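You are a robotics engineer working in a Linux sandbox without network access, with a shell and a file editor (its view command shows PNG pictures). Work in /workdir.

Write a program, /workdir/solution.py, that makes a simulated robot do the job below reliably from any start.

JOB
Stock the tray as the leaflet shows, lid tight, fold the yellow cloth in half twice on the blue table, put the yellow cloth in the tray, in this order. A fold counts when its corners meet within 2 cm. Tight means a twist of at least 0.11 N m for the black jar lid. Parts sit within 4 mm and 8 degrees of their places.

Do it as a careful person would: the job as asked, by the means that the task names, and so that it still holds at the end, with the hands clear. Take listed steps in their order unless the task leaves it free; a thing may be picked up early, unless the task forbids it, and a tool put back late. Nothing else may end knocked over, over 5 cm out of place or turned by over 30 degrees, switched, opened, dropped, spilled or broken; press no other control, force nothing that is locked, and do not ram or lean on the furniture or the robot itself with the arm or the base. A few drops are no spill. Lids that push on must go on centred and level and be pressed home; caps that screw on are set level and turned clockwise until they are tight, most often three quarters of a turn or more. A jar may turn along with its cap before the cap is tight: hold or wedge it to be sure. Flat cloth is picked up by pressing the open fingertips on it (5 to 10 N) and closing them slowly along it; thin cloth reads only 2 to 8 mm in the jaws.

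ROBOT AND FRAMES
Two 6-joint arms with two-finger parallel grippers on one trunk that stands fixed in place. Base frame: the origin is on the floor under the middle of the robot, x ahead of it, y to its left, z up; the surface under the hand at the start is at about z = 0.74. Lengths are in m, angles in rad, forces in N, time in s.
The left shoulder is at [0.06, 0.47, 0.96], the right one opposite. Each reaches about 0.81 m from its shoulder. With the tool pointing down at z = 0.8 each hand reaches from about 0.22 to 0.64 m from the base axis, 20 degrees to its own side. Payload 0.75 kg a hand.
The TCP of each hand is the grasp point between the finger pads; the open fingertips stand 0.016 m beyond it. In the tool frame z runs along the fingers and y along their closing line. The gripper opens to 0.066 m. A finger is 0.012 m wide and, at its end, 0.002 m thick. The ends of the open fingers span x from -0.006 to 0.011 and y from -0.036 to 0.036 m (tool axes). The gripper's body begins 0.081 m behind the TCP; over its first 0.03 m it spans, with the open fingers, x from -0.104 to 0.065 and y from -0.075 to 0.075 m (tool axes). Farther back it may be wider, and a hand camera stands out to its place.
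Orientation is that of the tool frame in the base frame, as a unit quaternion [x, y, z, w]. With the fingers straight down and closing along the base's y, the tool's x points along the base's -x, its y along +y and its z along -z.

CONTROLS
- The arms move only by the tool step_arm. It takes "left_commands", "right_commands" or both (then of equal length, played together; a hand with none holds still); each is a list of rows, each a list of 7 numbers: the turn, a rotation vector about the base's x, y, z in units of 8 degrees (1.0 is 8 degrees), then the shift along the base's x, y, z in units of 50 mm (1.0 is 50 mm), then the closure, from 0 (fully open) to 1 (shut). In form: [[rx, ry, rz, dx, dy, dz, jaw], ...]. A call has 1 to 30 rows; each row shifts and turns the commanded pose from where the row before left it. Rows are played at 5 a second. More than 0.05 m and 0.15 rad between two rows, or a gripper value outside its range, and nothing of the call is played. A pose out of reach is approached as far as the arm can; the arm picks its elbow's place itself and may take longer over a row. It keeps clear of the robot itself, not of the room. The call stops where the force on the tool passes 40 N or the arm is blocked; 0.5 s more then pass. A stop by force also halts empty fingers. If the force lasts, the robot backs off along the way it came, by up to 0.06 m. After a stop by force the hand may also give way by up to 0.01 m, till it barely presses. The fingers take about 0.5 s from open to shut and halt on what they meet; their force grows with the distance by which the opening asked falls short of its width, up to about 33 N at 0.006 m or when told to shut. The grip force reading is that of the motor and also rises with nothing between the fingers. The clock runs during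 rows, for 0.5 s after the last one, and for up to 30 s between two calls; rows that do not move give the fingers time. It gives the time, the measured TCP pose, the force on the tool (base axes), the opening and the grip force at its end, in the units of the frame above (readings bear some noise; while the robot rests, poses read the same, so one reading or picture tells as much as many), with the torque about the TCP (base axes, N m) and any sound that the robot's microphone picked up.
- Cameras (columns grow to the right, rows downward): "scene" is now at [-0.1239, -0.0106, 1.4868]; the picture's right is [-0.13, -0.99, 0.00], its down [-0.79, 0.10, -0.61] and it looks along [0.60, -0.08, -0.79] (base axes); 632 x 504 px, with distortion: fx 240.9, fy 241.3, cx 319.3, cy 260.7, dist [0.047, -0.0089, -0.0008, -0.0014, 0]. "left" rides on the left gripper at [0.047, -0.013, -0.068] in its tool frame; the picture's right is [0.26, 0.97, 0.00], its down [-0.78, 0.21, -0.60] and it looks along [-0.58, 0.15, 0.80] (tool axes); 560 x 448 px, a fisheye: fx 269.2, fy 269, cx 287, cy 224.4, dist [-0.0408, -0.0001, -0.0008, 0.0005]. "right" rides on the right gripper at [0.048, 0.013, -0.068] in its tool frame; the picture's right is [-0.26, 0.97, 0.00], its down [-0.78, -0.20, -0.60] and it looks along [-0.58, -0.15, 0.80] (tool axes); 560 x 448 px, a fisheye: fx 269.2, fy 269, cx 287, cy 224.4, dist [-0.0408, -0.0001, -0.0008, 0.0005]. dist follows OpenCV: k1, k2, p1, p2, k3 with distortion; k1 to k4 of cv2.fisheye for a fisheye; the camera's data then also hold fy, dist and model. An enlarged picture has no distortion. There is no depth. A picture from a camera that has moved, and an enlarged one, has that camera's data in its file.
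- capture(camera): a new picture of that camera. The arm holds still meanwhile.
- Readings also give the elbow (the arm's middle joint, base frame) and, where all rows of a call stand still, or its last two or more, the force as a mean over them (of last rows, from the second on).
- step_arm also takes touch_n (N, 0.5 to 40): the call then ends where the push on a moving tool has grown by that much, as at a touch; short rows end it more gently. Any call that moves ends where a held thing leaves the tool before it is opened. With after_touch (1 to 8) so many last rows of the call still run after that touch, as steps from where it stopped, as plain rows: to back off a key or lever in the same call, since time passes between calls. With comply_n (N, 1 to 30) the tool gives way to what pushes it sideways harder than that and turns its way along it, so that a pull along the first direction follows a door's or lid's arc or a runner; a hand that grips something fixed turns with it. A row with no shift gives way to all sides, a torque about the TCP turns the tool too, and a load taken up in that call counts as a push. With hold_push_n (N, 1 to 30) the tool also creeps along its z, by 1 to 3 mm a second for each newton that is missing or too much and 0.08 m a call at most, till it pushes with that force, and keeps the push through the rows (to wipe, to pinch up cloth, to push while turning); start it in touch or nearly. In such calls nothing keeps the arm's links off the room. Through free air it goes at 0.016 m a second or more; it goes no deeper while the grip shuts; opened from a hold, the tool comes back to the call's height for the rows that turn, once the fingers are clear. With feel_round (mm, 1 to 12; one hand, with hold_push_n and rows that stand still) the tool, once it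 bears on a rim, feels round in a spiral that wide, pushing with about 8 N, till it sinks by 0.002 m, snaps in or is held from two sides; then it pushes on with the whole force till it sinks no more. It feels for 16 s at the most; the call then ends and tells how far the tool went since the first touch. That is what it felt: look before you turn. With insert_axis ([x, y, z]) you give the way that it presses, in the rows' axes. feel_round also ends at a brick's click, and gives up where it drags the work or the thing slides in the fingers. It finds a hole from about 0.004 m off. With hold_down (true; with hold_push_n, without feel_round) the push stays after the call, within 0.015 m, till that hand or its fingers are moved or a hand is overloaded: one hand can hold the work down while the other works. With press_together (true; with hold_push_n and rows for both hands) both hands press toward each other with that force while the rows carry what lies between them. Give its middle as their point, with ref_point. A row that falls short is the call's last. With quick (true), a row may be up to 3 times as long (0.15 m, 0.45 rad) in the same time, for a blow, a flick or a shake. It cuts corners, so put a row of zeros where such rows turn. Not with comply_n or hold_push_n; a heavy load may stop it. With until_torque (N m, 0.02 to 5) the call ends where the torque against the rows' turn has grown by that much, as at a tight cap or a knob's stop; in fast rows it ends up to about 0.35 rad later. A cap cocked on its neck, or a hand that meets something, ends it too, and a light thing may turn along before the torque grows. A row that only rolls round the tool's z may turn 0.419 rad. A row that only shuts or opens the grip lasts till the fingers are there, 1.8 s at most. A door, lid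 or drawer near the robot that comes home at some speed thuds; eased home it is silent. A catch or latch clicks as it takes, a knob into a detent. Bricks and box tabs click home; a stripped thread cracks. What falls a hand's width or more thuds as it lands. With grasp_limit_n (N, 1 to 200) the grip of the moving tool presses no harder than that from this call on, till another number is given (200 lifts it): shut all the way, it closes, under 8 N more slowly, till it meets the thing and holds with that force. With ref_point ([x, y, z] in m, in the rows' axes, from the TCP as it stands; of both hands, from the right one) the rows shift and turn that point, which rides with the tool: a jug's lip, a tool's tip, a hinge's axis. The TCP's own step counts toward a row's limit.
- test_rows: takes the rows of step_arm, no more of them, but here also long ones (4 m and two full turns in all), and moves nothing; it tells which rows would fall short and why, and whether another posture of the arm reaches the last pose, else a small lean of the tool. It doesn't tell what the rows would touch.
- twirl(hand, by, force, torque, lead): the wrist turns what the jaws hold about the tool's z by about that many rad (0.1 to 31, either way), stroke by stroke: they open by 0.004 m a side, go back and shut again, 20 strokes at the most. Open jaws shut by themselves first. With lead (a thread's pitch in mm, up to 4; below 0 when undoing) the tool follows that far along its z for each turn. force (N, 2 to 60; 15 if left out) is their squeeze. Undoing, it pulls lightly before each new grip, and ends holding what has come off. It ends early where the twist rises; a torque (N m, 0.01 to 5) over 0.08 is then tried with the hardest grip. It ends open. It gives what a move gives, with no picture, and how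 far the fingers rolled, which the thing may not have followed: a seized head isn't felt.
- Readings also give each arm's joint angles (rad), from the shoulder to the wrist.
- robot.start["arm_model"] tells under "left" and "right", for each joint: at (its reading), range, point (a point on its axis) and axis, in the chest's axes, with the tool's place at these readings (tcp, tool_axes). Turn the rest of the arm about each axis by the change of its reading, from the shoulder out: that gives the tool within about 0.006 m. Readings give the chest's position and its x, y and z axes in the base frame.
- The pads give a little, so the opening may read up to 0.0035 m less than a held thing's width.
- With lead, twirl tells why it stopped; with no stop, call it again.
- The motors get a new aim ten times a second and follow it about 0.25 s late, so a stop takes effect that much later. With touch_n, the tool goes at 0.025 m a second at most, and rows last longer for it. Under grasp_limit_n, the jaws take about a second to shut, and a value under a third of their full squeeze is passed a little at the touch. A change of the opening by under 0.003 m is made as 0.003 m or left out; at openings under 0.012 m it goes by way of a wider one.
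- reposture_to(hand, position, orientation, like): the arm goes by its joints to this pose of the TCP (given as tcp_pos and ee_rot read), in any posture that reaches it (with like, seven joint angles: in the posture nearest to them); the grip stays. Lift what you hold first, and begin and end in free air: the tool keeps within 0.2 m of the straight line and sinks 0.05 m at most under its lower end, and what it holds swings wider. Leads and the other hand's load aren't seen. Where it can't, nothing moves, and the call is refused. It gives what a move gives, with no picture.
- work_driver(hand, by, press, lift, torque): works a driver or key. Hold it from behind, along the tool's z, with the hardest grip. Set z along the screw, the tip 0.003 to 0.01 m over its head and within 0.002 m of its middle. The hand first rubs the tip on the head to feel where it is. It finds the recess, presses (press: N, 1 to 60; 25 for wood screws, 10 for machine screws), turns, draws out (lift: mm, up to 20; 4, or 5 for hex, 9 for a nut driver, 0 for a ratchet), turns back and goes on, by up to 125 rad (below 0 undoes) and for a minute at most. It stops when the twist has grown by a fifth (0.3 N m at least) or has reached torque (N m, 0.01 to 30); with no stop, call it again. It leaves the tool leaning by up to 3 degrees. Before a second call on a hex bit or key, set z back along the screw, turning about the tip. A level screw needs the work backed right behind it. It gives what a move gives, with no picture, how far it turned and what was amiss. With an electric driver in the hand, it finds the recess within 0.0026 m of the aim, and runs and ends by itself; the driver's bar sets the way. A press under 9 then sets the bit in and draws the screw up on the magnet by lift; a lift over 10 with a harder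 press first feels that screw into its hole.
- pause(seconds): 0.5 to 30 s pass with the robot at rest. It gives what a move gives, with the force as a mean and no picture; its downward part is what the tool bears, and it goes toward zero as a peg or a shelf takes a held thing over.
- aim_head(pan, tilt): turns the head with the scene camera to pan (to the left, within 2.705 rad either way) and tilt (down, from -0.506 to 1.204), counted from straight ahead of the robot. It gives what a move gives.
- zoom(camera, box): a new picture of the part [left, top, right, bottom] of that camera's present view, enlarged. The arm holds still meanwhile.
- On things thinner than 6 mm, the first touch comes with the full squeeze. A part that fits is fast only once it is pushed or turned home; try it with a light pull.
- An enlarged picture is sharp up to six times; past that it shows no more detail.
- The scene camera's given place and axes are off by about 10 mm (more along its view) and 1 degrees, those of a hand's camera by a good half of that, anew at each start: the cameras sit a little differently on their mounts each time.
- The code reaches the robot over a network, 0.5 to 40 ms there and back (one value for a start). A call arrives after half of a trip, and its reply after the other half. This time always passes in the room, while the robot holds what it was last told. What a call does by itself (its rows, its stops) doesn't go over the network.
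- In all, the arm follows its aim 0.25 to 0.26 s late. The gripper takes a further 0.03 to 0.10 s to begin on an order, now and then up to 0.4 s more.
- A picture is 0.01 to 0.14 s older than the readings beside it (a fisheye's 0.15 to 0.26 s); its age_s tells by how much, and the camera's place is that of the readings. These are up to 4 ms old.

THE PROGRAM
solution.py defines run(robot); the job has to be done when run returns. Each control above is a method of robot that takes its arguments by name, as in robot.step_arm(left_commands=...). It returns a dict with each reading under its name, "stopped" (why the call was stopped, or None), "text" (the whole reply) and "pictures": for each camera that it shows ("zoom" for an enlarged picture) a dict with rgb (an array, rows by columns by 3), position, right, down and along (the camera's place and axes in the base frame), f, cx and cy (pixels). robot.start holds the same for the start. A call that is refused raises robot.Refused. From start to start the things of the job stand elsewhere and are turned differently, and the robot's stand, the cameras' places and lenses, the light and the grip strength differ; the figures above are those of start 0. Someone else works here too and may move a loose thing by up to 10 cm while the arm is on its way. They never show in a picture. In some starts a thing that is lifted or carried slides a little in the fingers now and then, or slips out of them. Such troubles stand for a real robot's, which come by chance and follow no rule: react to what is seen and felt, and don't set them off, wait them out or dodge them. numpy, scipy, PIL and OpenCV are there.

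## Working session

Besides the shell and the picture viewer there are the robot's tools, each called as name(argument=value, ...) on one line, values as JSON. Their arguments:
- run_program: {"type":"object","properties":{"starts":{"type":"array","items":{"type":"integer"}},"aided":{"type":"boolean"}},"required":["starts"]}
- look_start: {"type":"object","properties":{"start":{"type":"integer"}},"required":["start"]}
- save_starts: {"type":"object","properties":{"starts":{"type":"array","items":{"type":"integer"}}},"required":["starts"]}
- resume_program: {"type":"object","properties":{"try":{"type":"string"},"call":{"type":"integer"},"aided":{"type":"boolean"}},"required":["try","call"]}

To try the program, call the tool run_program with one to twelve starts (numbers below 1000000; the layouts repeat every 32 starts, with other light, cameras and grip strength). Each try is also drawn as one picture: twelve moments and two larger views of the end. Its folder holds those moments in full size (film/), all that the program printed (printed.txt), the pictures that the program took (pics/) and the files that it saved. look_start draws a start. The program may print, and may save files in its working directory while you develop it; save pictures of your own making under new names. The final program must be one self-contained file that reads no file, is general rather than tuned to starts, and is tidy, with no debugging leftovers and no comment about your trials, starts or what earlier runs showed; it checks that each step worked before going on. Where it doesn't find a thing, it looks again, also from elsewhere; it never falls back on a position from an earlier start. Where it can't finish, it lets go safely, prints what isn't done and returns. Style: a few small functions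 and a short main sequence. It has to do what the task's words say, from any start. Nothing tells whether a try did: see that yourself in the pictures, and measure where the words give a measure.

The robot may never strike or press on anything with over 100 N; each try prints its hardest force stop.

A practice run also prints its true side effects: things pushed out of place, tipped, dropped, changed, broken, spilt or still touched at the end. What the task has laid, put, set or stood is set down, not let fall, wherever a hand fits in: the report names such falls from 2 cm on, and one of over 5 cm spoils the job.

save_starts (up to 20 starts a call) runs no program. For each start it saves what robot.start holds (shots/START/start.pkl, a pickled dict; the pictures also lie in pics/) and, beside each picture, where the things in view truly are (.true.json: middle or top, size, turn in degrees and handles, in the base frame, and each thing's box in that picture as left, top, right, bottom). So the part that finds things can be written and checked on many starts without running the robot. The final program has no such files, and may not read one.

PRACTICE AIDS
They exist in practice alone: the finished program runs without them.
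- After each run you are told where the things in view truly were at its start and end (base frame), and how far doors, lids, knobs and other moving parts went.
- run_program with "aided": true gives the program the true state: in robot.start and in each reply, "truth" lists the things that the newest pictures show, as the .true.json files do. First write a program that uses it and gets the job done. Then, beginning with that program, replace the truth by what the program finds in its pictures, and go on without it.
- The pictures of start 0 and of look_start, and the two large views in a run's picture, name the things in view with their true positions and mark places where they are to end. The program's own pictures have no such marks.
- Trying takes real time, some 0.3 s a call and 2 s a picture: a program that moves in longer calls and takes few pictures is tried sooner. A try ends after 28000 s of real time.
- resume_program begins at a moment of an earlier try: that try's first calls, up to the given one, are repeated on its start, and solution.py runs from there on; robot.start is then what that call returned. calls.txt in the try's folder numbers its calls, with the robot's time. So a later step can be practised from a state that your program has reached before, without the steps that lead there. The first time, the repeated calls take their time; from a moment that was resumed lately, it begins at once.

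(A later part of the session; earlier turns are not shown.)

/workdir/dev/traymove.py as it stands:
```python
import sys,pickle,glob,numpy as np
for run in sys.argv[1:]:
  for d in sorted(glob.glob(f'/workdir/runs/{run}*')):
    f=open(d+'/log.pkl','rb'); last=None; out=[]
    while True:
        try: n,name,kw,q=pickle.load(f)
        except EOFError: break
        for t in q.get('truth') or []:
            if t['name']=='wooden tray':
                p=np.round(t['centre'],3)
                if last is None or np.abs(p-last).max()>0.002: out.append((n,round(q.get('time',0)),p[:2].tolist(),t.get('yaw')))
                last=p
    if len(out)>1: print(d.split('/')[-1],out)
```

```bash
cd /workdir; ONLY="turned gathered fold2 stow1 stow2 end sweep" python3 dev/lays.py 037 038; python3 dev/traymove.py 037 038
```

```text
037_start0 {'limit': 4000, 'span': 0.049, 'inset': 0.026, 'stow': 0.04, 'e': 0.0}
  200 turned    near [ 12. -11.   5.]  far [ 3.  3. 12.]  n-f [-304.  -13.   -4.]
        left 0.0018 moved [27.4  2.9  0.1] of 24 [-4.6  5.5 11. ] off [ 3.7  1.9 -0.4]
        right 0.0027 moved [27.5 -3.1 -0.7] of 24 [-2.2  0.6  9.7] off [ 3.5 -3.1 -1.5]
  232 gathered  near [9. 0. 1.]  far [ 3.  3. 12.]  n-f [-277.  -14.   -6.] 0.0017 0.0026
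  235 laid      near [  7.   4. -11.]  far [-1.  9. -9.] WEDGE 6 skew 24  [0.0018, 0.0026]
  244 fold2     near [10.  5.  4.]  far [ 1.  9. -9.]  n-f [-6. -9.  2.] 19 20
        right 0.0081 moved [-17.1  -8.7  -1.5] of 20 [13.8 10.1  9. ] off [ 1.3 -9.6 -1.8]
  259 stow1     near [12.  2.  1.]  far [ 1.  9. -9.]  n-f [-0. -8.  3.] 15 16 0.0072
  262 stow2     near [  6. -11.   1.]  far [ 8.  2. -9.]  n-f [-6. -2.  3.] 13 15 0.0031
  264 stow2     near [  3. -14.  -4.]  far [ 4.  1. -9.]  n-f [-2. -2.  4.] 14 15 0.0031
  266 stow2     near [  3. -13.  -3.]  far [ 4.  1. -9.]  n-f [-2. -2.  4.] 13 14 0.0031
  269 end       near [  3. -14.  -3.]  far [ 4.  1. -9.]  n-f [-2. -2.  4.] 14 15
038_start1 {'limit': 4000, 'span': 0.049, 'inset': 0.026, 'stow': 0.04, 'e': 0.0}
  187 turned    near [ 9. -7.  7.]  far [-1.  6.  5.]  n-f [-310.  -16.   -6.]
        left 0.0032 moved [27.5  2.1  0.4] of 24 [-3.6  0.6 11.1] off [ 1.6  1.8 -1.5]
        right 0.0072 moved [26.9 -0.2 -0.4] of 24 [-5.1 -4.  10.3] off [ 3.1 -1.6 -1.2]
  218 gathered  near [11. -3.  7.]  far [-1.  6.  5.]  n-f [-282.  -14.   -6.] 0.0023 0.0064
  221 laid      near [ 9. -6. -1.]  far [ 4. 12. -1.] WEDGE 6 skew 38  [0.0023, 0.0061]
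  230 fold2     near [10. -3.  7.]  far [ 5. 11. -1.]  n-f [-2. -7.  9.] 15 19
        right 0.0046 moved [-23.6  -5.9  -2.1] of 20 [ 9.4 10.2  8.8] off [-2.7 -5.2 -1.7]
  246 stow1     near [10. -3.  5.]  far [ 7. 11. -1.]  n-f [-2. -7.  7.] 15 17 0.0046
  249 stow2     near [ -2. -10.   5.]  far [10. -4. -2.]  n-f [-6. -1.  6.] 13 16 0.0041
  251 stow2     near [-5. -7.  3.]  far [ 7. -3. -3.]  n-f [-6. -1.  5.] 12 15 0.0041
  253 stow2     near [-5. -8.  3.]  far [ 6. -3. -3.]  n-f [-6. -2.  5.] 12 14 0.0041
  256 end       near [-5. -9.  3.]  far [ 6. -3. -3.]  n-f [-6. -2.  5.] 12 14
037_start0 [(0, 299, [0.45, -0.282], -90.0), (263, 396, [0.45, -0.284], -90.0)]
```

```bash
cd /workdir; cat src/60_bench.py src/70_stock.py
```

```text
# ---------------------------------------------------------------- the bench: calibration and map

LEAFLET_UP = np.array([0.55, 0, 1])  # the slope of the leaflet's face
TRUNK = (0.175, 0.835)  # x of the front and z of the top of the deck between the arms


def looking(wrist, target, heading):
    """Tool pose with the wrist at a given place and the hand camera turned to the target."""
    pose = tool(wrist, heading)
    for _ in range(3):
        have, want = pose[:3, :3] @ unit((-0.35, 0, 0.94)), unit(target - apply(pose, (0.047, 0, 0.132)))
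        pose = nudged(pose, np.r_[0, 0, 0, np.cross(have, want)])
    return pose @ frame((0, 0, 0.2))


class Bench:
    """The robot at its table: both arms, the head camera and the tray, in one calibrated frame."""

    # wrist places and headings from which each hand camera looks at the tray to calibrate its arm
    SIGHTS = {"right": [((0.23, -0.40, 1.12), 10), ((0.23, -0.16, 1.04), 10), ((0.23, -0.16, 1.04), 90),
                        ((0.50, -0.18, 1.06), 90), ((0.50, -0.18, 1.11), -60), ((0.51, -0.40, 1.06), -30)],
              "left": [((0.30, 0.20, 1.14), 10), ((0.21, -0.05, 1.06), 10), ((0.21, -0.06, 1.02), -95),
                       ((0.39, 0.02, 1.06), -125), ((0.46, 0.10, 1.06), 10), ((0.48, 0.20, 1.06), -40)]}

    def __init__(self, robot):
        self.robot = robot
        self.left, self.right = self.arms = Arm(robot, "left"), Arm(robot, "right")
        self.head, self.correction, self.tray = None, np.eye(4), None
        self.bounds, self.desk, self.leaflet, self.heap = None, None, None, np.zeros((0, 3))
        self.parts = make_parts()
        self.loose = list(self.parts)

    def park(self, *arms):
        """Take the hands up and aside, out of the head camera's way."""
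        for arm in arms or self.arms:
            home = tool((0.3, 0.45 * arm.sign, 1.06))
            if length(gap(arm.pose, home)) > 0.05:
                arm.move(raised(arm.pose, max(TABLE + 0.17 - arm.pose[2, 3], 0)), home, speed=0.24)

    def look(self, centre=None, radius=0.1):
        """A head picture: the whole view, or enlarged to a ball of this radius."""
        if centre is None:
            self.head = self.robot.capture(camera="scene")["pictures"]["scene"]
            return View(self.head, self.correction)
        whole = View(self.head, self.correction)
        size = np.array(whole.rgb.shape[1::-1])
        depth = (centre - whole.eye) @ whole.pose[:3, 2]
        half = size * np.clip(self.head["f"] * radius / depth / size[1], 1 / 14, 0.49)
        middle = np.clip(whole.project(centre), half, size - half)
        box = [int(round(v)) for v in np.r_[middle - half, middle + half]]
        return View(self.robot.zoom(camera="scene", box=box)["pictures"]["zoom"], self.correction)

    def find_tray(self):
        """Find the tray, and by it the true pose of the head camera over the table."""
        for pan, tilt in ((0.0, 0.88), (-0.35, 0.8), (0.35, 0.95)):
            self.robot.aim_head(pan=pan, tilt=tilt)
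            self.tray = Tray(rough_tray(self.look()))
            view = self.look(self.tray.pose[:3, 3], 0.19)
            x, share = fit_shape([view], self.tray, lambda x: [view.pose @ inv(nudged(view.pose, x)) @ self.tray.pose],
                                 [0.03] * 6, reaches=(24, 12, 8, 5, 3, 2))
            trace("head", np.round(x * ([1e3] * 3 + [57] * 3), 1), share)  #DEV
            if share[0] > 0.5:
                self.correction = nudged(view.pose, x) @ inv(view.pose)
                return
        raise Trouble("the tray was not found")

    def track_tray(self):
        """Follow the tray if it has been moved; gives the picture of it."""
        for attempt in range(2):
            start = rough_tray(self.look()) if attempt else self.tray.pose
            view = self.look(start[:3, 3], 0.19)
            x, share = fit_shape([view], self.tray, lambda x: [nudged(start, np.r_[x[:2], 0, 0, 0, x[2]])],
                                 [0.02, 0.02, 0.05], reaches=(12, 8, 5, 3, 2))
            move = nudged(start, np.r_[x[:2], 0, 0, 0, x[2]]) @ inv(self.tray.pose)
            trace("tray", share, np.round(x * 1000, 1))  #DEV
            if share[0] > 0.45:
                if length(apply(move, self.tray.hole("stick")) - self.tray.hole("stick")) > 0.002:
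                    for thing in [self.tray] + [part for part in self.parts if part not in self.loose]:
                        thing.pose = move @ thing.pose
                break
        return view

    def calibrate(self):
        """Fit the arms' errors and the tray's place to hand pictures of the tray."""
        views, first = [], self.tray.pose
        for arm in self.arms:
            for wrist, heading in self.SIGHTS[arm.side]:
                arm.move(looking(wrist, apply(first, (0.03, 0, 0.02)), heading), speed=0.24)
                views.append((arm, arm.look()))
            self.park(arm)
        self.fit(views)

    def fit(self, views):
        first = self.tray.pose

        def parts(x):
            return {self.left: x[:18], self.right: x[18:36]}, nudged(first, np.r_[x[36:38], 0, 0, 0, x[38]])

        def place(x):
            errors, tray = parts(x)
            return [inv(arm.camera_correction(view.q, errors[arm])) @ tray for arm, view in views]

        x, shares = fit_shape([view for _, view in views], self.tray, place, np.r_[ARM_SPREAD, ARM_SPREAD, 0.02, 0.02, 0.03],
                              reaches=(45, 30, 20, 12, 8, 5, 3, 2))
        errors, self.tray.pose = parts(x)
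        self.left.error, self.right.error = errors[self.left], errors[self.right]
        self.correction = self.tray.pose @ inv(first) @ self.correction
        trace("calibrated", np.round(shares, 2), self.tray.pose[:3, 3], np.degrees(turn_of(self.tray.pose)))  #DEV
        for arm in self.arms: trace(arm.side, np.round(np.degrees(arm.error[:6]), 2), np.round(arm.error[6:] * 1000, 1))  #DEV
        if np.median(shares.reshape(2, -1), 1).min() < 0.55:
            raise Trouble("the hand cameras could not make out the tray")

    def map_table(self):
        """Find the blue table's bounds and the face of the leaflet that stands on it."""
        view, grid = self.look(), plane_grid((0.1, -0.8), (1.1, 0.8), 0.005, TABLE)
        pixels = view.project(grid)
        blue = (sample(view.likeness("table"), pixels) > 0.3) & view.contains(pixels)
        blue = grid[largest(blue) > 0]
        self.bounds = ConvexHull(blue[:, :2]).equations
        along = frame(turn=np.radians(wrapped(4 * cv2.minAreaRect(np.float32(blue[:, :2]))[2]) / 4) * UP)
        self.desk = along @ frame((np.percentile(apply(inv(along), blue)[:, 0], 0.5), 0, TABLE))
        trace("desk", self.desk[:3, 3], np.degrees(turn_of(self.desk)[2]))  #DEV
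        view = self.look(apply(self.tray.pose, (0.2, 0.2, 0.05)), 0.25)
        places = plane_grid(*apply(self.tray.pose, [(0.1, 0, 0), (0.3, 0.5, 0)])[:, :2], 0.005, TABLE).reshape(-1, 3)
        white, along = view.likeness("white"), np.linspace(0.01, 0.1, 8)[:, None]
        face = np.r_[along * (0, -2, 0) + 0.006 * LEAFLET_UP, along * LEAFLET_UP + (0, -0.006, 0)]
        beside = np.r_[along * (0, -2, 0) - (0.008, 0, 0), along * LEAFLET_UP + (0, 0.008, 0)]
        best = (-np.inf, None)
        for turn in (frame(turn=np.radians(yaw) * UP) for yaw in range(-12, 13, 2)):
            on, off = (sample(white, view.project(places[:, None] + apply(turn, p))).mean(1) for p in (face, beside))
            best = max(best, ((on - off).max(), shifted(turn, places[(on - off).argmax()])), key=lambda b: b[0])
        trace("leaflet", best[0], best[1][:3, 3], np.degrees(turn_of(best[1])[2]))  #DEV
        self.leaflet = apply(best[1], [(0, -y, 0) + z * LEAFLET_UP for y in np.linspace(0, 0.42, 29)
                                       for z in np.linspace(0, 0.265, 20)])

    def on_table(self, points, margin=0.0):
        return (np.asarray(points)[..., :2] @ self.bounds[:, :2].T + self.bounds[:, 2]).max(-1) < -margin

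    def spot(self, x, y, z=0.0):
        """The place x behind the table's near edge, y to the left of the tray and z over the table."""
        return apply(self.desk, (x, y + apply(inv(self.desk), self.tray.surface(0.02))[:, 1].max(), z))

    def table_places(self, step, margin=0.0):
        """Places on the table that the tray and the leaflet leave free."""
        places = plane_grid((0.15, -0.6), (0.85, 0.7), step, TABLE).reshape(-1, 3)
        places = places[self.on_table(places, margin) & ~self.tray.covers(places, margin)]
        return places[cKDTree(self.leaflet[:, :2]).query(places[:, :2])[0] > 0.012 + margin]

    def overlook(self):
        """Pictures of the table and the tray, the head's first, each with the places to search in it."""
        self.park()
        tray_view = self.track_tray()
        on_table, on_tray = self.table_places(0.004, 0.004), self.tray.surface(0.004)
        yield self.look(apply(self.tray.pose, (0.05, 0.33, 0.02)), 0.36), on_table
        yield tray_view, on_tray[on_tray[:, 2] < TABLE + 0.01]
        yield tray_view, on_tray[on_tray[:, 2] > TABLE + 0.01]
        for arm, y in ((self.left, 0.4), (self.right, 0.15), (self.left, 0.2)):
            target = apply(self.tray.pose, (0, y, 0))
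            self.travel(arm, looking(target + 0.38 * UP + 0.12 * unit(arm.shoulder - target), target,
                                     bearing(target - arm.shoulder)))
            view = arm.look()
            self.park(arm)
            yield view, on_table

    def survey(self, wanted):
        """Map the cloth and the loose parts anew, looking from elsewhere too until the wanted part is found."""
        for i, (view, places) in enumerate(self.overlook()):
            if i == 0:
                grid = plane_grid((0.15, -0.6), (0.85, 0.7), 0.01, TABLE + 0.01)
                cloth = (sample(view.likeness("cloth"), view.project(grid)) > 0.3) & self.on_table(grid)
                depth = cv2.distanceTransform(largest(cloth & ~self.tray.covers(grid, 0.03)), cv2.DIST_L2, 3)
                self.heap = (grid + np.minimum(0.012 * depth, 0.055)[..., None] * UP)[depth > 0]
            for part in self.loose if i == 0 else [wanted]:
                pose = part.search(view, places)
                part.pose = part.pose if pose is None and part is not wanted else pose
            if wanted.pose is not None:
                return
        raise Trouble(f"the {wanted.name} was not found")

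    def obstacles(self, but=None):
        parts = [apply(part.pose, part.surface()[0]) for part in self.parts if part is not but and part.pose is not None]
        return np.concatenate([self.tray.surface(), self.leaflet, self.heap, *parts])

    def travel(self, arm, goal, load=None):
        """Go to the goal over whatever is in the way. `load` is a carried part and its pose in the tool."""
        things = self.obstacles(load and load[0])
        tree = cKDTree(things)
        carried = apply(load[1], load[0].surface(0.01)[0]) if load else np.zeros((1, 3))
        start, level = arm.pose, max(arm.pose[2, 3], goal[2, 3])
        for lift in np.arange(0, 0.25, 0.02):
            ends = [arm.within_reach(raised(pose, level + lift - pose[2, 3])) for pose in (start, goal)]
            way = arm.swing(*ends)
            if all(clearance(pose, arm.width, things) > 0.015 and tree.query(apply(pose, carried))[0].min() > 0.018
                   and pose[2, 3] > level - 0.02 for pose in way):
                break
        return arm.move(*way, goal, speed=0.24)


def clearance(pose, width, things):
    """How far the hand is from these points, and its body from the table and the robot's trunk."""
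    x, _, z = apply(pose, BODY).T
    body = min(z.min() - TABLE, np.maximum(x - TRUNK[0], z - TRUNK[1]).min()) - 0.008
    return min(hand_distance(apply(inv(pose), things), width).min(), body)


# ---------------------------------------------------------------- stocking the tray

DEPTH = 0.02  # of the holes
LID_RESTS = 0.047  # how high on the jar the loose lid rests
PLAY = 0.016  # how much wider than a part the fingers open


def opening(part, play=PLAY):
    return min(2 * part.girth(part.grip) + play, OPEN)


def effort(arm, pose, width, things):
    """The cost of working at this pose: infinite where the arm cannot get or the hand does not fit."""
    if arm.stretch(pose) > REACH:
        return np.inf
    room = min(clearance(raised(pose, up), width, things) for up in (0, 0.03))
    if room < 0.003:
        return np.inf
    return arm.strain(pose) + 0.1 * arm.strain(arm.within_reach(raised(pose, 0.06))) + 0.01 / min(room, 0.02)


def holds(part, pose):
    """Ways to take the part at this pose: (lean, tool pose) for the fingers round its gripping height."""
    if pose[2, 2] > 0.5:
        ways = [(lean, heading) for lean in (0, 10, 20, 30, 36, 42) for heading in range(0, 360, 15)]
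    else:
        ways = [(lean, bearing(pose[:3, 2]) + flip) for lean in (-40, -35, -28, -20, 0, 15, 30, 50) for flip in (0, 180)]
    return [(lean, tool(apply(pose, UP * part.grip), heading, lean) @ frame(-PINCH)) for lean, heading in ways]


def best_placing(arm, part, held, goals, things):
    """The cheapest of the goal poses for a part with this pose in the tool: (cost, tool pose)."""
    poses = [goal @ inv(held) for goal in goals]
    return min(((effort(arm, pose, opening(part, 0.008), things), pose) for pose in poses), key=lambda p: p[0])


def best_move(bench, arm, part, pose, goals):
    """The cheapest way for an arm to take the part at `pose` to one of the goals: (cost, tool pose to take it)."""
    things, best, placings = bench.obstacles(part), (np.inf, None), {}
    for lean, hand in holds(part, pose):
        cost = effort(arm, hand, opening(part), things) + abs(lean) / 15
        if cost < best[0]:
            key = lean if pose[2, 2] > 0.5 else hand.tobytes()
            if key not in placings:
                placings[key] = best_placing(arm, part, inv(hand) @ pose, goals, things)[0]
            best = min(best, (cost + placings[key], hand), key=lambda b: b[0])
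    return best


def spins(pose):
    return [pose @ frame(turn=np.radians(spin) * UP) for spin in range(0, 360, 15)]


def seat(bench, part):
    """The part's pose when it is in its place."""
    if part.name == "lid":
        return frame(bench.tray.hole("jar") + (LID_RESTS - DEPTH) * UP)
    return frame(bench.tray.hole(part.name) - DEPTH * UP)


def resting(part, spot, heading=None):
    stance = part.stance(heading)
    return shifted(stance, spot - apply(stance, UP * part.height / 2) * [1, 1, 0])


def plan(bench, part):
    """Arm, tool pose to take the part, and where to set it down on the way; None if it can go to its seat."""
    right, seats = bench.right, spins(seat(bench, part))
    cost, hand = best_move(bench, right, part, part.pose, seats)
    best = (cost, right, hand, None)
    spots = bench.table_places(0.02, 0.05)
    room = cKDTree(bench.obstacles(part)[:, :2]).query(spots[:, :2])[0]
    far = np.max([length(spots - arm.shoulder) for arm in bench.arms], 0)
    for tried, spot in enumerate(spots[np.argsort(far - 2 * np.minimum(room, 0.07))[:12]]):
        if best[0] < 6 + 2 * tried:
            break
        upright = resting(part, spot)
        stops = [(best_move(bench, right, part, upright, seats)[0] + 2, upright)]
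        for heading in range(-135, 181, 45) if part.pose[2, 2] < 0.5 else ():
            pose = resting(part, spot, heading)
            stops.append((2 + min(best_move(bench, right, part, pose, seats)[0],
                                  best_move(bench, right, part, pose, spins(upright))[0] / 4 + stops[0][0]), pose))
        for later, pose in sorted(stops, key=lambda stop: stop[0]):
            for arm in bench.arms if later < best[0] else ():
                now, hand = best_move(bench, arm, part, part.pose, spins(pose))
                best = min(best, (later + now / 4, arm, hand, pose), key=lambda b: b[0])
    trace("cost", cost, best[0])  #DEV
    if best[0] == np.inf:
        raise Trouble(f"no hand can get at the {part.name}")
    return best[1:]


def take(bench, arm, part, hand):
    """Grip the part, checking by the hand's camera that it is still there; gives its pose in the tool."""
    held = inv(hand) @ part.pose
    top = apply(part.pose, part.surface()[0])[:, 2].max()
    arm.closure = 1 - opening(part) / OPEN
    bench.travel(arm, arm.within_reach(raised(hand, top + 0.04 - hand[2, 3])))
    for height in (0.012, 0):
        pose, share = part.refine([arm.look()], part.pose, reach=0.008)
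        trace("take", part.name, round(share, 2), np.round(gap(part.pose, pose)[:3] * 1000, 1), np.round(gap(pose @ inv(held), arm.pose) * 1000, 1))  #DEV
        if share < 0.5 or not arm.lower(raised(pose @ inv(held), height)):
            break
        part.pose = pose
    else:
        held = inv(arm.pose) @ part.pose
        held[1, 3] -= apply(held, UP * part.grip)[1]
        if abs(arm.grip(0, 5) - 2 * part.girth(part.grip) + 0.001) < 0.004:
            return held
    let_go(arm, part)
    return None


def let_go(arm, part):
    arm.grip(opening(part, 0.01))
    arm.move(raised(arm.pose, 0.02), speed=0.08)
    arm.move(arm.within_reach(raised(arm.pose, 0.05)))


def sight_held(bench, arm, part, held):
    """The part's pose in the tool as the hand's and the head's cameras show it now."""
    hand = arm.pose
    views = [arm.look(), bench.look(apply(hand @ held, UP * part.height / 2), 0.05)]
    views[1].hand, views[1].width = hand, arm.width
    pose, share = part.refine(views, hand @ held, [0.004, 0.001, 0.004, 0.015, 0.15, 0.015], hand)
    trace("held", part.name, round(share, 2), np.round(gap(held, inv(hand) @ pose) * ([1e3] * 3 + [57] * 3), 1))  #DEV
    keep("held", (part.name, pose, [(v.pose, v.hand) for v in views], bench.tray.pose))  #DEV
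    return inv(hand) @ pose if share > 0.35 else held


def put(bench, arm, part, held, stop):
    """Carry the part to the stop, or without one to its seat, and lower it there; gives whether it got there."""
    goal = seat(bench, part) if stop is None else stop
    rim = 0 if stop is not None else 0.004 if part.name == "lid" else DEPTH
    hand = best_placing(arm, part, held, spins(goal), bench.obstacles(part))[1]
    arm.move(raised(arm.pose, 0.02), speed=0.1)
    bench.travel(arm, arm.within_reach(raised(hand, rim + 0.035)), (part, held))
    for _ in range(4):
        arm.lower(raised(hand, rim + 0.014))
        if arm.width < part.girth(part.grip):
            return False
        held = sight_held(bench, arm, part, held)
        hand = min((pose @ inv(held) for pose in spins(goal)), key=lambda pose: length(gap(hand, pose)))
        arm.lower(raised(hand, rim + 0.002))
        if not arm.lower(hand) and rim:
            arm.press(4, feel_round=4)
        part.pose = arm.pose @ held
        trace("put", part.name, np.round(gap(hand, arm.pose) * 1000, 1))  #DEV
        if part.pose[2, 3] - goal[2, 3] < max(rim / 2, 0.004):
            arm.ease()
            return True
        arm.move(raised(hand, rim + 0.025), speed=0.1)
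    return False


def stock(bench, part):
    """Bring a part to its place, by way of a free spot if the right hand cannot take it there at once."""
    for _ in range(9):
        bench.survey(part)
        arm, hand, stop = plan(bench, part)
        trace("plan", part.name, arm.side, hand[:3, 3], np.round(hand[:3, 2], 2), None if stop is None else (stop[:3, 3], stop[:3, 2]))  #DEV
        held = take(bench, arm, part, hand)
        if held is None:
            continue
        done = put(bench, arm, part, held, stop)
        let_go(arm, part)
        if done and stop is None:
            part.pose = seat(bench, part)
            bench.loose.remove(part)
            return
    raise Trouble(f"the {part.name} could not be brought to its place")


def stroke(bench, arm, lid):
    """Tool poses of the longest clockwise turn that the hand can give the lid, leaning as little as it can."""
    things, best = bench.obstacles(lid), []
    for lean in (0, 8, 16, 24, 32):
        poses = []
        for heading in range(170, -180, -10):
            pose = tool(apply(lid.pose, UP * lid.grip), heading, lean) @ frame(-PINCH * [0, 0, 1])
            fits = arm.strain(pose) < np.inf and clearance(pose, OPEN, things) > 0.002
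            poses = poses + [pose] if fits else []
            best = max(best, poses, key=len)
        if len(best) > 9:
            break
    return best[max(len(best) // 2 - 9, 0):][:19]


def tighten(bench, lid):
    """Turn the lid stroke by stroke, pressing the jar fast in its hole, until the twist has risen enough."""
    arm, turned, idle = bench.right, 0, None
    while turned < 1500:
        poses = stroke(bench, arm, lid)
        turned += 10 * len(poses)
        if take(bench, arm, lid, poses[0]) is None:
            bench.park()
            bench.track_tray()
            lid.pose = seat(bench, lid)
            continue
        force = 6 if idle is None else 22 if turned < 900 else 27
        arm.press(force)
        axis = frame(lid.pose[:3, 3])
        turns = [axis @ frame(turn=np.radians(-10 * k) * UP) @ inv(axis) @ arm.pose for k in range(1, len(poses))]
        arm.press(force, arm.rows(turns, [1] * len(turns)) + arm.rest(3), until_torque=0.45)
        twist = arm.reply["right_ft_torque"][2]
        trace("twist", turned, len(poses), twist); report('white tester jar', 'black jar lid')  #DEV
        arm.ease()
        let_go(arm, lid)
        idle = min(twist, 0.08) if idle is None else idle
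        if turned > 300 and twist - idle > 0.16:
            return
    raise Trouble("the lid did not get tight")
```

```bash
cd /workdir; cat src/10_geometry.py src/20_view.py src/40_tray.py src/50_parts.py; cat exp/stock.py; cat build.py
```

```text
from collections import namedtuple

import cv2
import numpy as np
from scipy.spatial import ConvexHull, cKDTree
from scipy.spatial.transform import Rotation

TABLE = 0.74  # height of the table top; the arms are calibrated against it
UP = np.array([0.0, 0.0, 1.0])


class Trouble(Exception):
    """A step could not be done."""


# ---------------------------------------------------------------- geometry

def unit(v):
    v = np.asarray(v, float)
    return v / (np.linalg.norm(v, axis=-1, keepdims=True) + 1e-12)


def length(v):
    return np.linalg.norm(v, axis=-1)


def frame(at=(0, 0, 0), turn=(0, 0, 0)):
    """4 x 4 pose from a place and a rotation vector."""
    pose = np.eye(4)
    pose[:3, :3] = cv2.Rodrigues(np.array(turn, float))[0]
    pose[:3, 3] = at
    return pose


def turn_of(pose):
    return Rotation.from_matrix(pose[:3, :3]).as_rotvec()


def apply(pose, points):
    return np.asarray(points, float) @ pose[:3, :3].T + pose[:3, 3]


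def inv(pose):
    return np.linalg.inv(pose)


def shifted(pose, by):
    return frame(by) @ pose


def raised(pose, by):
    return shifted(pose, by * UP)


def nudged(pose, x):
    """The pose shifted by x[:3] and turned about its own origin by x[3:], in base axes."""
    return frame(pose[:3, 3] + x[:3], x[3:]) @ frame(-pose[:3, 3]) @ pose


def gap(start, end):
    """The nudge that takes start to end."""
    return np.r_[end[:3, 3] - start[:3, 3], turn_of(end @ inv(start))]


def tool(at, heading=0.0, lean=0.0):
    """Tool pose whose fingers point down, leaning by `lean` towards `heading` (degrees)."""
    return frame(at, np.radians(heading) * UP) @ frame(turn=(0, np.radians(180 - lean), 0))


def bearing(v):
    return np.degrees(np.arctan2(v[1], v[0]))


def towards(degrees):
    return np.array([np.cos(np.radians(degrees)), np.sin(np.radians(degrees)), 0.0])


def wrapped(degrees):
    return (degrees + 180) % 360 - 180


def solve(residual, x, spread, rounds=3, tolerance=np.inf):
    """Robust Gauss-Newton with a zero-mean prior; gives the solution and its information."""
    x, spread = np.array(x, float), np.asarray(spread, float)
    for _ in range(rounds):
        r = residual(x)
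        slope = np.stack([(residual(x + d) - r) / 1e-4 for d in np.diag(spread * 1e-4)], 1)
        weighted = slope.T / (1 + (r / tolerance) ** 2)
        information = weighted @ slope + np.eye(len(x))
        x -= spread * np.linalg.solve(information, weighted @ r + x / spread)
    return x, information / np.outer(spread, spread)


# ---------------------------------------------------------------- pictures

COLOURS = {"table": (90, 130, 165), "white": (190, 203, 198), "balm": (220, 240, 125), "green": (67, 135, 93),
           "lime": (95, 215, 102), "brown": (56, 53, 55), "label": (38, 87, 170), "orange": (190, 114, 67),
           "wood": (92, 61, 48), "black": (51, 55, 58), "cloth": (205, 180, 75)}


def stated_pose(picture):
    pose = frame(picture["position"])
    axes = np.array([picture["right"], picture["down"], picture["along"]]).T
    pose[:3, :3] = Rotation.from_matrix(axes).as_matrix()
    return pose


class View:
    """A picture together with the corrected pose of its camera."""

    def __init__(self, picture, correction, hand=None, width=0.0):
        self.picture, self.hand, self.width = picture, hand, width
        self.rgb = np.asarray(picture["rgb"], np.float32)
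        self.smooth = blur(self.rgb, 0.9)
        self.pose = correction @ stated_pose(picture)
        self.eye, self.maps = self.pose[:3, 3], {}

    def likeness(self, name):
        """How much each pixel looks like a colour, from 0 to 1, in the light that the blue table shows."""
        if name not in self.maps:
            blue = self.rgb[self.rgb[..., 2] > 1.3 * self.rgb[..., 0] + 10]
            light = np.median(blue, 0) / COLOURS["table"] if len(blue) > 2000 else 1
            have, want = self.smooth / light + 15, np.add(COLOURS[name], 15)
            tint = length(have / have.sum(-1, keepdims=True) - want / want.sum())
            shade = np.log(have.sum(-1) / want.sum())
            self.maps[name] = np.float32(np.exp(-(tint / 0.08) ** 2 - (shade / 0.8) ** 2))
        return self.maps[name]

    def project(self, points):
        p = self.picture
        x, y, z = np.moveaxis((np.asarray(points, float) - self.eye) @ self.pose[:3, :3], -1, 0)
        k = p.get("dist")
        if p.get("model") == "fisheye":
            r = np.hypot(x, y) + 1e-12
            angle = np.arctan2(r, z)
            scale = angle * np.polyval([k[3], k[2], k[1], k[0], 1], angle ** 2) / r
            a, b = x * scale, y * scale
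        else:
            a, b = x / np.maximum(z, 1e-3), y / np.maximum(z, 1e-3)
            if k is not None:
                r2 = np.minimum(a * a + b * b, 3.0)
                scale = np.polyval([k[4], k[1], k[0], 1], r2)
                a, b = (a * scale + 2 * k[2] * a * b + k[3] * (r2 + 2 * a * a),
                        b * scale + 2 * k[3] * a * b + k[2] * (r2 + 2 * b * b))
        return np.stack([p["cx"] + p["f"] * a, p["cy"] + p.get("fy", p["f"]) * b], -1)

    def contains(self, pixels):
        size = np.array(self.rgb.shape[1::-1])
        inside = np.all((pixels > 2) & (pixels < size - 3), axis=-1)
        if self.picture.get("model") == "fisheye":
            inside &= length(pixels - size / 2) < 0.49 * size[0]
        return inside

    def hidden(self, points):
        """Which of these points lie behind the fingers of the hand that goes with this view."""
        if self.hand is None:
            return np.zeros(np.shape(points)[:-1], bool)
        points, eye = apply(inv(self.hand), points), apply(inv(self.hand), self.eye)
        ray = unit(points - eye)[..., None, :]
        near = np.maximum(-ray @ eye - 0.075, 0.03)
        steps = np.minimum(near + np.arange(0, 0.11, 0.004), length(points - eye)[..., None])
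        return hand_distance(eye + ray * steps[..., None], self.width).min(-1) < 0.0015


def sample(image, pixels):
    """Bilinear values of an image at an array of pixel positions."""
    count = pixels[..., 0].size
    flat = np.zeros((-count % 1024 + count, 2), np.float32)
    flat[:count] = pixels.reshape(-1, 2)
    values = cv2.remap(image, flat.reshape(-1, 1024, 2), None, cv2.INTER_LINEAR, borderMode=cv2.BORDER_REPLICATE)
    return values.reshape(len(flat), -1)[:count].reshape(pixels.shape[:-1] + image.shape[2:])


def blur(image, sigma):
    return cv2.GaussianBlur(np.asarray(image, np.float32), (0, 0), sigma)


def largest(mask):
    """The largest patch of a mask, without specks and threads."""
    count, labels, stats, _ = cv2.connectedComponentsWithStats(cv2.morphologyEx(np.uint8(mask), cv2.MORPH_OPEN, np.ones((3, 3))))
    return np.uint8(labels == 1 + stats[1:, cv2.CC_STAT_AREA].argmax() if count > 1 else labels)


def plane_grid(low, high, step, z):
    xs, ys = (np.arange(a, b, step) for a, b in zip(low, high))
    return np.stack(np.meshgrid(xs, ys, [z], indexing="ij"), -1)[:, :, 0]


def edge_pixels(view, edges, pose):
    """Picture positions and inward normals of a shape's edge points."""
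    points, along, inward = edges[:3]
    at, ahead, inside = (view.project(apply(pose, points + 1e-4 * d)) for d in (0, along, inward))
    normal = unit((ahead - at)[:, ::-1] * [1, -1])
    return at, normal * np.sign(((inside - at) * normal).sum(1))[:, None]


def find_edges(view, shape, pose, reach):
    """For each edge point of the shape, the best matching picture edge within `reach` pixels."""
    edges = shape.edges(apply(inv(pose), view.eye), reach)
    at, normal = edge_pixels(view, edges, pose)
    steps = np.arange(-reach - 1, reach + 1.01, 0.5)
    strength = shape.contrast(sample(view.smooth, at[:, None] + steps[:, None] * normal[:, None]), edges, reach)
    steps = steps[1:-1]
    best = (strength * np.exp(-0.3 * (steps / reach) ** 2)).argmax(1)
    inner = np.clip(best, 1, len(steps) - 2)
    before, peak, after = (strength[np.arange(len(at)), inner + d] for d in (-1, 0, 1))
    offset = steps[inner] + 0.5 * np.clip((after - before) / np.maximum(2 * (2 * peak - before - after), 1e-3), -1, 1)
    seen = view.contains(at) & ~view.hidden(apply(pose, edges[0]))
    found = seen & (best == inner) & (peak > 4)
    targets = at + (offset - edges[3])[:, None] * normal
    return edges[0][found], targets[found], normal[found], seen.sum()


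def fit_shape(views, shape, place, spread, x=None, reaches=(8, 5, 3, 2)):
    """Fit x so that the shape at the poses place(x), one for each view, lies on the pictures' edges.

    Gives x and, for each view, the share of the shape's visible edges that match.
    """
    x = np.zeros(len(spread)) if x is None else x
    for reach in reaches:
        matches = [find_edges(view, shape, pose, reach) for view, pose in zip(views, place(x))]

        def misses(x):
            return [((view.project(apply(pose, points)) - targets) * normals).sum(1)
                    for view, pose, (points, targets, normals, _) in zip(views, place(x), matches)]

        noise = max(1.0, reach / 2)
        x = solve(lambda x: np.concatenate(misses(x)) / noise, x, spread, 3, 0.5)[0]
    return x, np.array([(np.abs(miss) < 1.2).sum() / max(match[3], 30) for miss, match in zip(misses(x), matches)])


# ---------------------------------------------------------------- the tray

class Tray:
    """The tray's shape: origin under its middle, the rack of holes towards +x."""

    HALF, HEIGHT, RACK = np.array([0.154, 0.12]), 0.03, 0.086
    WELL, FLOOR = np.array([-0.034, 0.0]), 0.006  # middle and height of the open compartment's floor
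    HOLES = {"jar": (0.080, 0.023), "spray": (0.010, 0.016), "roll-on": (-0.043, 0.0108), "stick": (-0.092, 0.0089)}

    def __init__(self, pose):
        self.pose = pose

    def hole(self, name):
        return apply(self.pose, (0.12, self.HOLES[name][0], self.HEIGHT))

    def edges(self, eye, reach):
        """Points, tangents, wood-side normals and pixel bias of the outline and, for a close fit, the rims."""
        parts, (x, y), rack = [], self.HALF, self.RACK

        def line(start, end, z, bias=0.0):
            points = np.linspace((*start, z), (*end, z), int(length(np.subtract(end, start)) / 0.006))[1:-1]
            inward = np.cross(UP, unit(points[-1] - points[0]))
            return points, np.tile(inward, (len(points), 1)), np.full(len(points), bias)

        corners = [(rack, -y), (x, -y), (x, y), (rack, y), (-x, y), (-x, -y), (rack, -y)]
        for i, ends in enumerate(zip(corners, corners[1:])):
            points, inward, bias = line(*ends, self.HEIGHT)
            ahead = (eye - points[0]) @ inward[0]
            if ahead < -0.01:
                parts.append((points * [1, 1, 0], 0 * inward + UP, bias))
            if i < 3 and (ahead > 0 or reach < 9):
                parts.append((points, inward, bias))
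            elif ahead > 0.01:  # a wall with a rounded top
                outward = unit(np.cross(np.cross(inward[0], UP), eye - points[0]))
                parts.append((points + 0.003 * (inward - UP + outward * np.sign(outward[2])), inward, bias))
        if reach < 9:
            parts.append(line((rack - 3e-4, y), (rack - 3e-4, -y), self.HEIGHT, 1.2))
            for centre, radius in self.HOLES.values():
                out = np.array([towards(a) for a in np.linspace(0, 360, int(radius * 1500), endpoint=False)])
                parts.append(((0.12, centre, self.HEIGHT) + radius * out, out, np.full(len(out), -0.3)))
        points, inward, bias, along = (np.concatenate(a) for a in zip(*[
            (p, n, b, np.gradient(p, axis=0)) for p, n, b in parts]))
        return points, unit(along), inward, bias

    @staticmethod
    def contrast(colours, edges, reach):
        red, blue = colours[..., 0], colours[..., 2]
        wood = red - 0.7 * blue if reach < 9 else 100 * (red - blue) / (red + blue + 20)
        return wood[:, 2:] - wood[:, :-2]

    def surface(self, step=0.007):
        points = plane_grid(-self.HALF, self.HALF + 1e-6, step, self.HEIGHT).reshape(-1, 3)
        points[np.abs(points[:, :2] - self.WELL).max(1) < 0.112, 2] = self.FLOOR
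        return apply(self.pose, points)

    def covers(self, points, margin=0.0):
        return np.all(np.abs(apply(inv(self.pose), points)[..., :2]) < self.HALF + margin, axis=-1)


def rough_tray(view):
    """Where the picture best shows a wooden rectangle with four dark holes on blue."""
    grid = plane_grid((0.1, -0.7), (0.9, 0.7), 0.003, TABLE + Tray.HEIGHT)
    rgb = sample(view.rgb, view.project(grid))
    wood = np.clip((rgb[..., 0] - rgb[..., 2]) / (rgb.sum(-1) + 10) * 6, -1, 1).astype(np.float32)
    dark = np.log(blur(rgb[..., 0], 6) + 5) - np.log(blur(rgb[..., 0], 1) + 5)
    patch = plane_grid((-0.21, -0.21), (0.2101, 0.2101), 0.003, 0)
    best = (-np.inf, None)
    for yaw in np.radians(np.arange(-45, 46, 3)):
        local = apply(frame(turn=-yaw * UP), patch)[..., :2]
        outside = (np.abs(local) - Tray.HALF).max(-1)
        outline = (outside < 0) * (outside > -0.03) / 1.0 - (outside > 0) * (outside < 0.03) / 1.0
        holes = sum(length(local - (0.12, y)) < radius for y, radius in Tray.HOLES.values()) / 1.0
        score = sum(cv2.matchTemplate(image, np.float32(mask / np.abs(mask).sum()), cv2.TM_CCORR)
                    for image, mask in ((wood, outline), (dark, holes)))
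        i, j = np.unravel_index(score.argmax(), score.shape)
        if score[i, j] > best[0]:
            best = (score[i, j], frame((*grid[i + 70, j + 70, :2], TABLE), yaw * UP))
    return best[1]


# ---------------------------------------------------------------- the parts

class Part:
    """A turned part: its outline from the foot to the top as (height, radius, colour from there on), in mm."""

    def __init__(self, name, grip, *outline):
        self.name, self.grip, self.pose = name, grip / 1000, None
        self.outline = np.array([point[:2] for point in outline]) / 1000
        self.colours = np.array([point[2] for point in outline[:-1]])
        self.normals = unit(np.diff(self.outline, axis=0))[:, ::-1] * [-1, 1]
        self.height, self.radius = self.outline.max(0)

    def girth(self, z):
        return np.interp(z, *self.outline[:self.outline[:, 0].argmax() + 1].T, left=0, right=0)

    def rings(self, step):
        """Height, radius, outward normal (up, out) and stretch number of rings all over the surface."""
        rings = []
        for i, (start, end) in enumerate(zip(self.outline, self.outline[1:])):
            count = int(length(end - start) / step) + 1
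            rings += [(*(start + (end - start) * (k + 0.5) / count), *self.normals[i], i) for k in range(count)]
        return np.array(rings).T

    def hides(self, points, eye):
        """Which of these points the part itself hides from the eye."""
        ray = points[:, None] + unit(eye - points)[:, None] * np.arange(0.002, 0.06, 0.002)[:, None]
        return ((length(ray[..., :2]) < self.girth(ray[..., 2]) - 5e-4) & (ray[..., 2] < self.outline[-1, 0])).any(1)

    def edges(self, eye, reach):
        """Points, tangents, inward normals and pixel bias of the outline and the borders between colours."""
        z, r, up, out, _ = self.rings(0.002)
        cosine = (out * r + up * (z - eye[2])) / (out * length(eye[:2]) + 1e-9)
        z, r, up, out, cosine = (a[np.abs(cosine) < 1] for a in (z, r, up, out, cosine))
        parts = []
        for side in (1, -1):
            angle = np.arctan2(eye[1], eye[0]) + side * np.arccos(cosine)
            parts.append((around(z, r, angle), around(out, -up, angle), -around(up, out, angle)))
        for i, (z, r) in enumerate(self.outline[1:-1]):
            angle = np.linspace(0, 2 * np.pi, int(r * 3000), endpoint=False)
            points, faces = around(z, r, angle), [around(*normal, angle) for normal in self.normals[i:i + 2]]
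            seen = [((eye - points) * face).sum(1) > 0 for face in faces]
            convex = np.linalg.det(self.normals[i:i + 2]) < 0
            use = (seen[0] != seen[1]) & convex | seen[0] & seen[1] & (self.colours[i] != self.colours[i + 1])
            parts.append((points[use], around(0, 1, angle + np.pi / 2)[use], -(faces[0] + faces[1])[use]))
        points, along, inward = (np.concatenate(a) for a in zip(*parts))
        shown = ~self.hides(points, eye)
        return points[shown], along[shown], inward[shown], np.zeros(shown.sum())

    @staticmethod
    def contrast(colours, edges, reach):
        root = 16 * np.sqrt(np.maximum(colours, 0))
        change = root[:, 2:] - root[:, :-2]
        return length(change - 0.5 * change.mean(-1, keepdims=True))

    def surface(self, step=0.005):
        """Points all over the part, their normals and their colours."""
        z, r, up, out, stretch = self.rings(step)[..., None]
        angle = np.linspace(0, 2 * np.pi, 14, endpoint=False)
        return (around(z, r, angle).reshape(-1, 3), around(up, out, angle).reshape(-1, 3),
                self.colours[stretch.astype(int)].repeat(len(angle)))

    def probes(self, eye):
        """For each colour, points that show it to the eye; for None, points just beside the part."""
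        points, normals, colours = self.surface()
        sight = unit(eye - points)
        shown = ((sight * normals).sum(1) > 0.2) & ~self.hides(points, eye)
        probes = {colour: points[shown & (colours == colour)] for colour in set(colours[shown])}
        rim, along, inward = self.edges(eye, 0)[:3]
        sight = unit(eye - rim)
        across = unit(np.cross(along, sight))
        beside = rim - 0.004 * across * np.sign((across * inward).sum(1))[:, None]
        return {**probes, None: beside[~self.hides(beside - 0.03 * sight, eye)]}

    def stance(self, heading=None):
        """Its pose on a level surface through the origin: upright, or lying with its top towards `heading`."""
        if heading is None:
            return np.eye(4)
        foot, top = self.outline[2:4, 1].max(), self.radius
        slope = np.arctan((top - foot) / self.height)
        return (frame(UP * (foot + top) / 2, np.radians(heading) * UP) @ frame(turn=(0, np.pi / 2 - slope, 0))
                @ frame(-UP * self.height / 2))

    def match(self, view, stance, places):
        """How well the picture shows the part in this stance at each of the places, from 0 to 1."""
        scores = {}
        for colour, points in self.probes(apply(inv(stance), view.eye - places.mean(0))).items():
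            points = apply(stance, points[::len(points) // 24 + 1])
            pixels = view.project(places[:, None] + points)
            if colour is not None:
                scores[colour] = (sample(view.likeness(colour), pixels) * view.contains(pixels)).mean(1)
            else:
                beside = 1 - np.max([sample(view.likeness(c), pixels) for c in set(self.colours)], 0).mean(1)
        return np.mean(np.sqrt(list(scores.values())), 0) ** 2 * beside

    def search(self, view, places):
        """Where on these places the picture shows the part, upright or lying; None if it does not."""
        coloured = np.max([blur(view.likeness(colour), 2) for colour in set(self.colours)], 0)
        for headings in ([None], range(0, 360, 12)):
            found = []
            for stance in map(self.stance, headings):
                near = places[sample(coloured, view.project(places + apply(stance, UP * self.height / 2))) > 0.2]
                if len(near):
                    scores = self.match(view, stance, near)
                    found.append((scores.max(), shifted(stance, near[scores.argmax()])))
            found = [pose for score, pose in sorted(found, key=lambda f: -f[0])[:4] if score > 0.2]
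            pose, share = max([self.refine([view], pose) for pose in found], key=lambda f: f[1], default=(None, 0))
            trace("search", self.name, len(headings), round(share, 2), None if pose is None else pose[:3, 3])  #DEV
            if share > 0.6:
                return pose
        return None

    def refine(self, views, pose, spread=None, axes=np.eye(4), reach=0.005):
        """The pose fitted to the pictures' edges, and the share of them that match.

        It may shift and turn by about `spread` in the given axes; by default it stays on its surface.
        """
        spread = spread or [0.01, 0.01, 0.0007, 1e-3, 1e-3, 1e-3 if pose[2, 2] > 0.5 else 0.2]
        pivot = frame(apply(pose, UP * self.grip), turn_of(axes))

        def place(x):
            return [pivot @ frame(x[:3], x[3:]) @ inv(pivot) @ pose] * len(views)

        pixels = min(view.picture["f"] / length(view.eye - pivot[:3, 3]) for view in views) * reach
        x, shares = fit_shape(views, self, place, spread, reaches=np.maximum(pixels / np.array([1, 1, 2, 4, 8]), 2.5))
        return place(x)[0], shares.mean()


def around(z, r, angle):
    return np.stack(np.broadcast_arrays(r * np.cos(angle), r * np.sin(angle), z), -1)


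def make_parts():
    """The parts in the leaflet's order, each with the height at which it is gripped."""
    return [
        Part("jar", 33, (0, 0, "white"), (0, 22.2, "white"), (19.4, 22.3, "green"), (36.2, 22.3, "white"),
             (39, 22.2, "white"), (41.5, 19.1, "white"), (51, 19.1, "white"), (51, 16.5, "white"), (49.3, 16.5, "balm"),
             (49.3, 0)),
        Part("lid", 8, (0, 0, "black"), (0, 22.9, "black"), (14, 22.9, "black"), (14, 0)),
        Part("spray", 50, (0, 0, "brown"), (0, 13, "brown"), (1.4, 14.7, "brown"), (16.3, 14.9, "label"),
             (25.4, 14.9, "brown"), (35, 14.7, "brown"), (41, 11.5, "brown"), (44, 7, "brown"), (44.5, 10.2, "lime"),
             (56.5, 10.1, "lime"), (57, 8.3, "lime"), (76.8, 7.6, "lime"), (78, 6.5, "lime"), (78, 0)),
        Part("roll-on", 42, (0, 0, "brown"), (0, 9.4, "brown"), (1, 9.9, "brown"), (21.9, 10.1, "orange"),
             (46.1, 10.1, "brown"), (50.2, 10, "orange"), (68.5, 10, "orange"), (69.8, 9.1, "orange"), (69.8, 0)),
        Part("stick", 54, (0, 0, "wood"), (0, 6.2, "wood"), (3.3, 7.8, "wood"), (60, 7.9, "wood"), (66, 7.1, "wood"),
             (73, 10.7, "wood"), (82, 10.8, "wood"), (86.5, 7.5, "wood"), (88, 0))]


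def screw_test(b):
    arm,lid=b.right,b.parts[1]
    poses=stroke(b,arm,lid); trace('stroke',len(poses),poses[0][:3,2],poses[-1][:3,2])
    arm.closure=1-opening(lid)/OPEN
    b.travel(arm,raised(poses[0],0.035))
    for k in range(int(60/len(poses))+1):
        arm.lower(poses[0]); arm.grip(0,4)
        arm.press(5 if k==0 else 15)
        for i in range(1,len(poses),3):
            dz=arm.pose[2,3]-poses[0][2,3]
            arm.press(5 if k==0 else 15,arm.rows([raised(p,dz) for p in poses[i:i+3]],speed=0.2)[0])
        b.look(b.tray.hole('jar'),0.05); report('white tester jar','black jar lid')
        arm.grip(opening(lid))
        arm.move(*[raised(p,0.012) for p in poses[::-1]],speed=0.24)
    let_go(arm,lid)
def run(robot):
    robot=Rec(robot); b=Bench(robot)
    b.park(); b.find_tray(); b.calibrate(); b.map_table()
    checkpoint(b,'cal')
    try:
        for p in b.parts:
            stock(b,p); checkpoint(b,p.name)
            if p.name=='lid': screw_test(b)
    except Trouble as e: print(e)
    b.park(); b.look(b.tray.hole('spray'),0.12); report(); checkpoint(b,'end')
"""joins src/*.py; `python3 build.py` gives the final program, `python3 build.py exp/x.py` a practice program"""
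import sys,glob,re
text=''.join(open(f).read() for f in sorted(glob.glob('/workdir/src/*.py')))
if len(sys.argv)>1:
    text+='\n\n'+open('/workdir/dev/harness.py').read()+'\n\n'+open(sys.argv[1]).read()
    if len(sys.argv)>2:
        import base64,pickle
        states=[]
        for a in sys.argv[2:]:
            folder,calls=a.split(':'); calls=[int(c) for c in calls.split(',')]
            for call in calls:
                st=[f for f in sorted(glob.glob(f'/workdir/runs/{folder}/*.state')) if int(f.split('/')[-1][:4])<=call][-1]
                f=open(f'/workdir/runs/{folder}/log.pkl','rb'); closure={}
                while True:
                    try: n,name,kw,q=pickle.load(f)
                    except EOFError: break
                    if n>call: break
                    for side in('left','right'):
                        if side+'_commands' in kw: closure[side]=kw[side+'_commands'][-1][6]
                    if 'time' in q: t=q['time']
                states.append((t,call,closure,base64.b64encode(open(st,'rb').read()).decode()))
        text+='\nSTATES=%r\n'%states
    open('/workdir/solution.py','w').write(text)
    open('/workdir/dev/sol.py','w').write(text)
else:
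    text=''.join(l for l in text.splitlines(True) if not l.rstrip().endswith('#DEV')).rstrip()+'\n'
    open('/workdir/solution.py','w').write(text)
compile(text,'solution.py','exec')
```

```bash
cd /workdir; ls -d runs/*start12 runs/*start44 2>/dev/null; for s in 11 15 20; do echo == $s; grep "search stick" runs/033_start$s/log.txt | head -5; done; echo; grep "search jar" runs/*_start12/log.txt | head -12; ls dev/*.py | tr '\n' ' '
```

```text
runs/009_start12
runs/031_start12
== 11
[48 t=55] search stick 1 0.78 [ 0.3415 -0.0402  0.7399]
[78 t=116] search stick 1 0.78 [ 0.3415 -0.0402  0.7399]
[85 t=127] search stick 1 0.78 [ 0.3415 -0.0402  0.7399]
== 15
[49 t=56] search stick 1 0.66 [ 0.4501 -0.046   0.74  ]
[78 t=112] search stick 1 0.65 [ 0.4503 -0.046   0.74  ]
[85 t=123] search stick 1 0.67 [ 0.4503 -0.046   0.74  ]
== 20
[49 t=58] search stick 1 0.75 [ 0.4795 -0.1134  0.74  ]
[79 t=122] search stick 1 0.74 [ 0.4795 -0.1134  0.74  ]
[86 t=133] search stick 1 0.74 [ 0.4795 -0.1134  0.74  ]

runs/031_start12/log.txt:[50 t=60] search jar 1 0 None
runs/031_start12/log.txt:[50 t=60] search jar 30 0 None
runs/031_start12/log.txt:[50 t=60] search jar 1 0 None
runs/031_start12/log.txt:[50 t=60] search jar 30 0 None
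runs/031_start12/log.txt:[50 t=60] search jar 1 0 None
runs/031_start12/log.txt:[50 t=60] search jar 30 0 None
runs/031_start12/log.txt:[54 t=67] search jar 1 0 None
runs/031_start12/log.txt:[54 t=67] search jar 30 0 None
runs/031_start12/log.txt:[58 t=73] search jar 1 0 None
runs/031_start12/log.txt:[58 t=73] search jar 30 0 None
runs/031_start12/log.txt:[62 t=80] search jar 1 0 None
runs/031_start12/log.txt:[62 t=80] search jar 30 0 None
dev/apart.py dev/brief.py dev/calib1.py dev/calib2.py dev/calib3.py dev/calib4.py dev/call.py dev/chk85.py dev/chk86.py dev/chk87.py dev/chk88.py dev/chk89.py dev/chk90.py dev/clothview.py dev/deck.py dev/design.py dev/edgefit.py dev/find.py dev/flats.py dev/fric.py dev/fric2.py dev/fric3.py dev/fric4.py dev/grips.py dev/harness.py dev/history.py dev/lab.py dev/landing.py dev/lays.py dev/mont.py dev/pinches.py dev/pinchstats.py dev/plan.py dev/prepinch.py dev/prof.py dev/prof2.py dev/rel.py dev/replay.py dev/second.py dev/shear.py dev/snapn.py dev/snaps.py dev/sol.py dev/spotstats.py dev/t.py dev/tails.py dev/tipcrops.py dev/tipdata.py dev/traygeo.py dev/traymove.py dev/wall.py 
```

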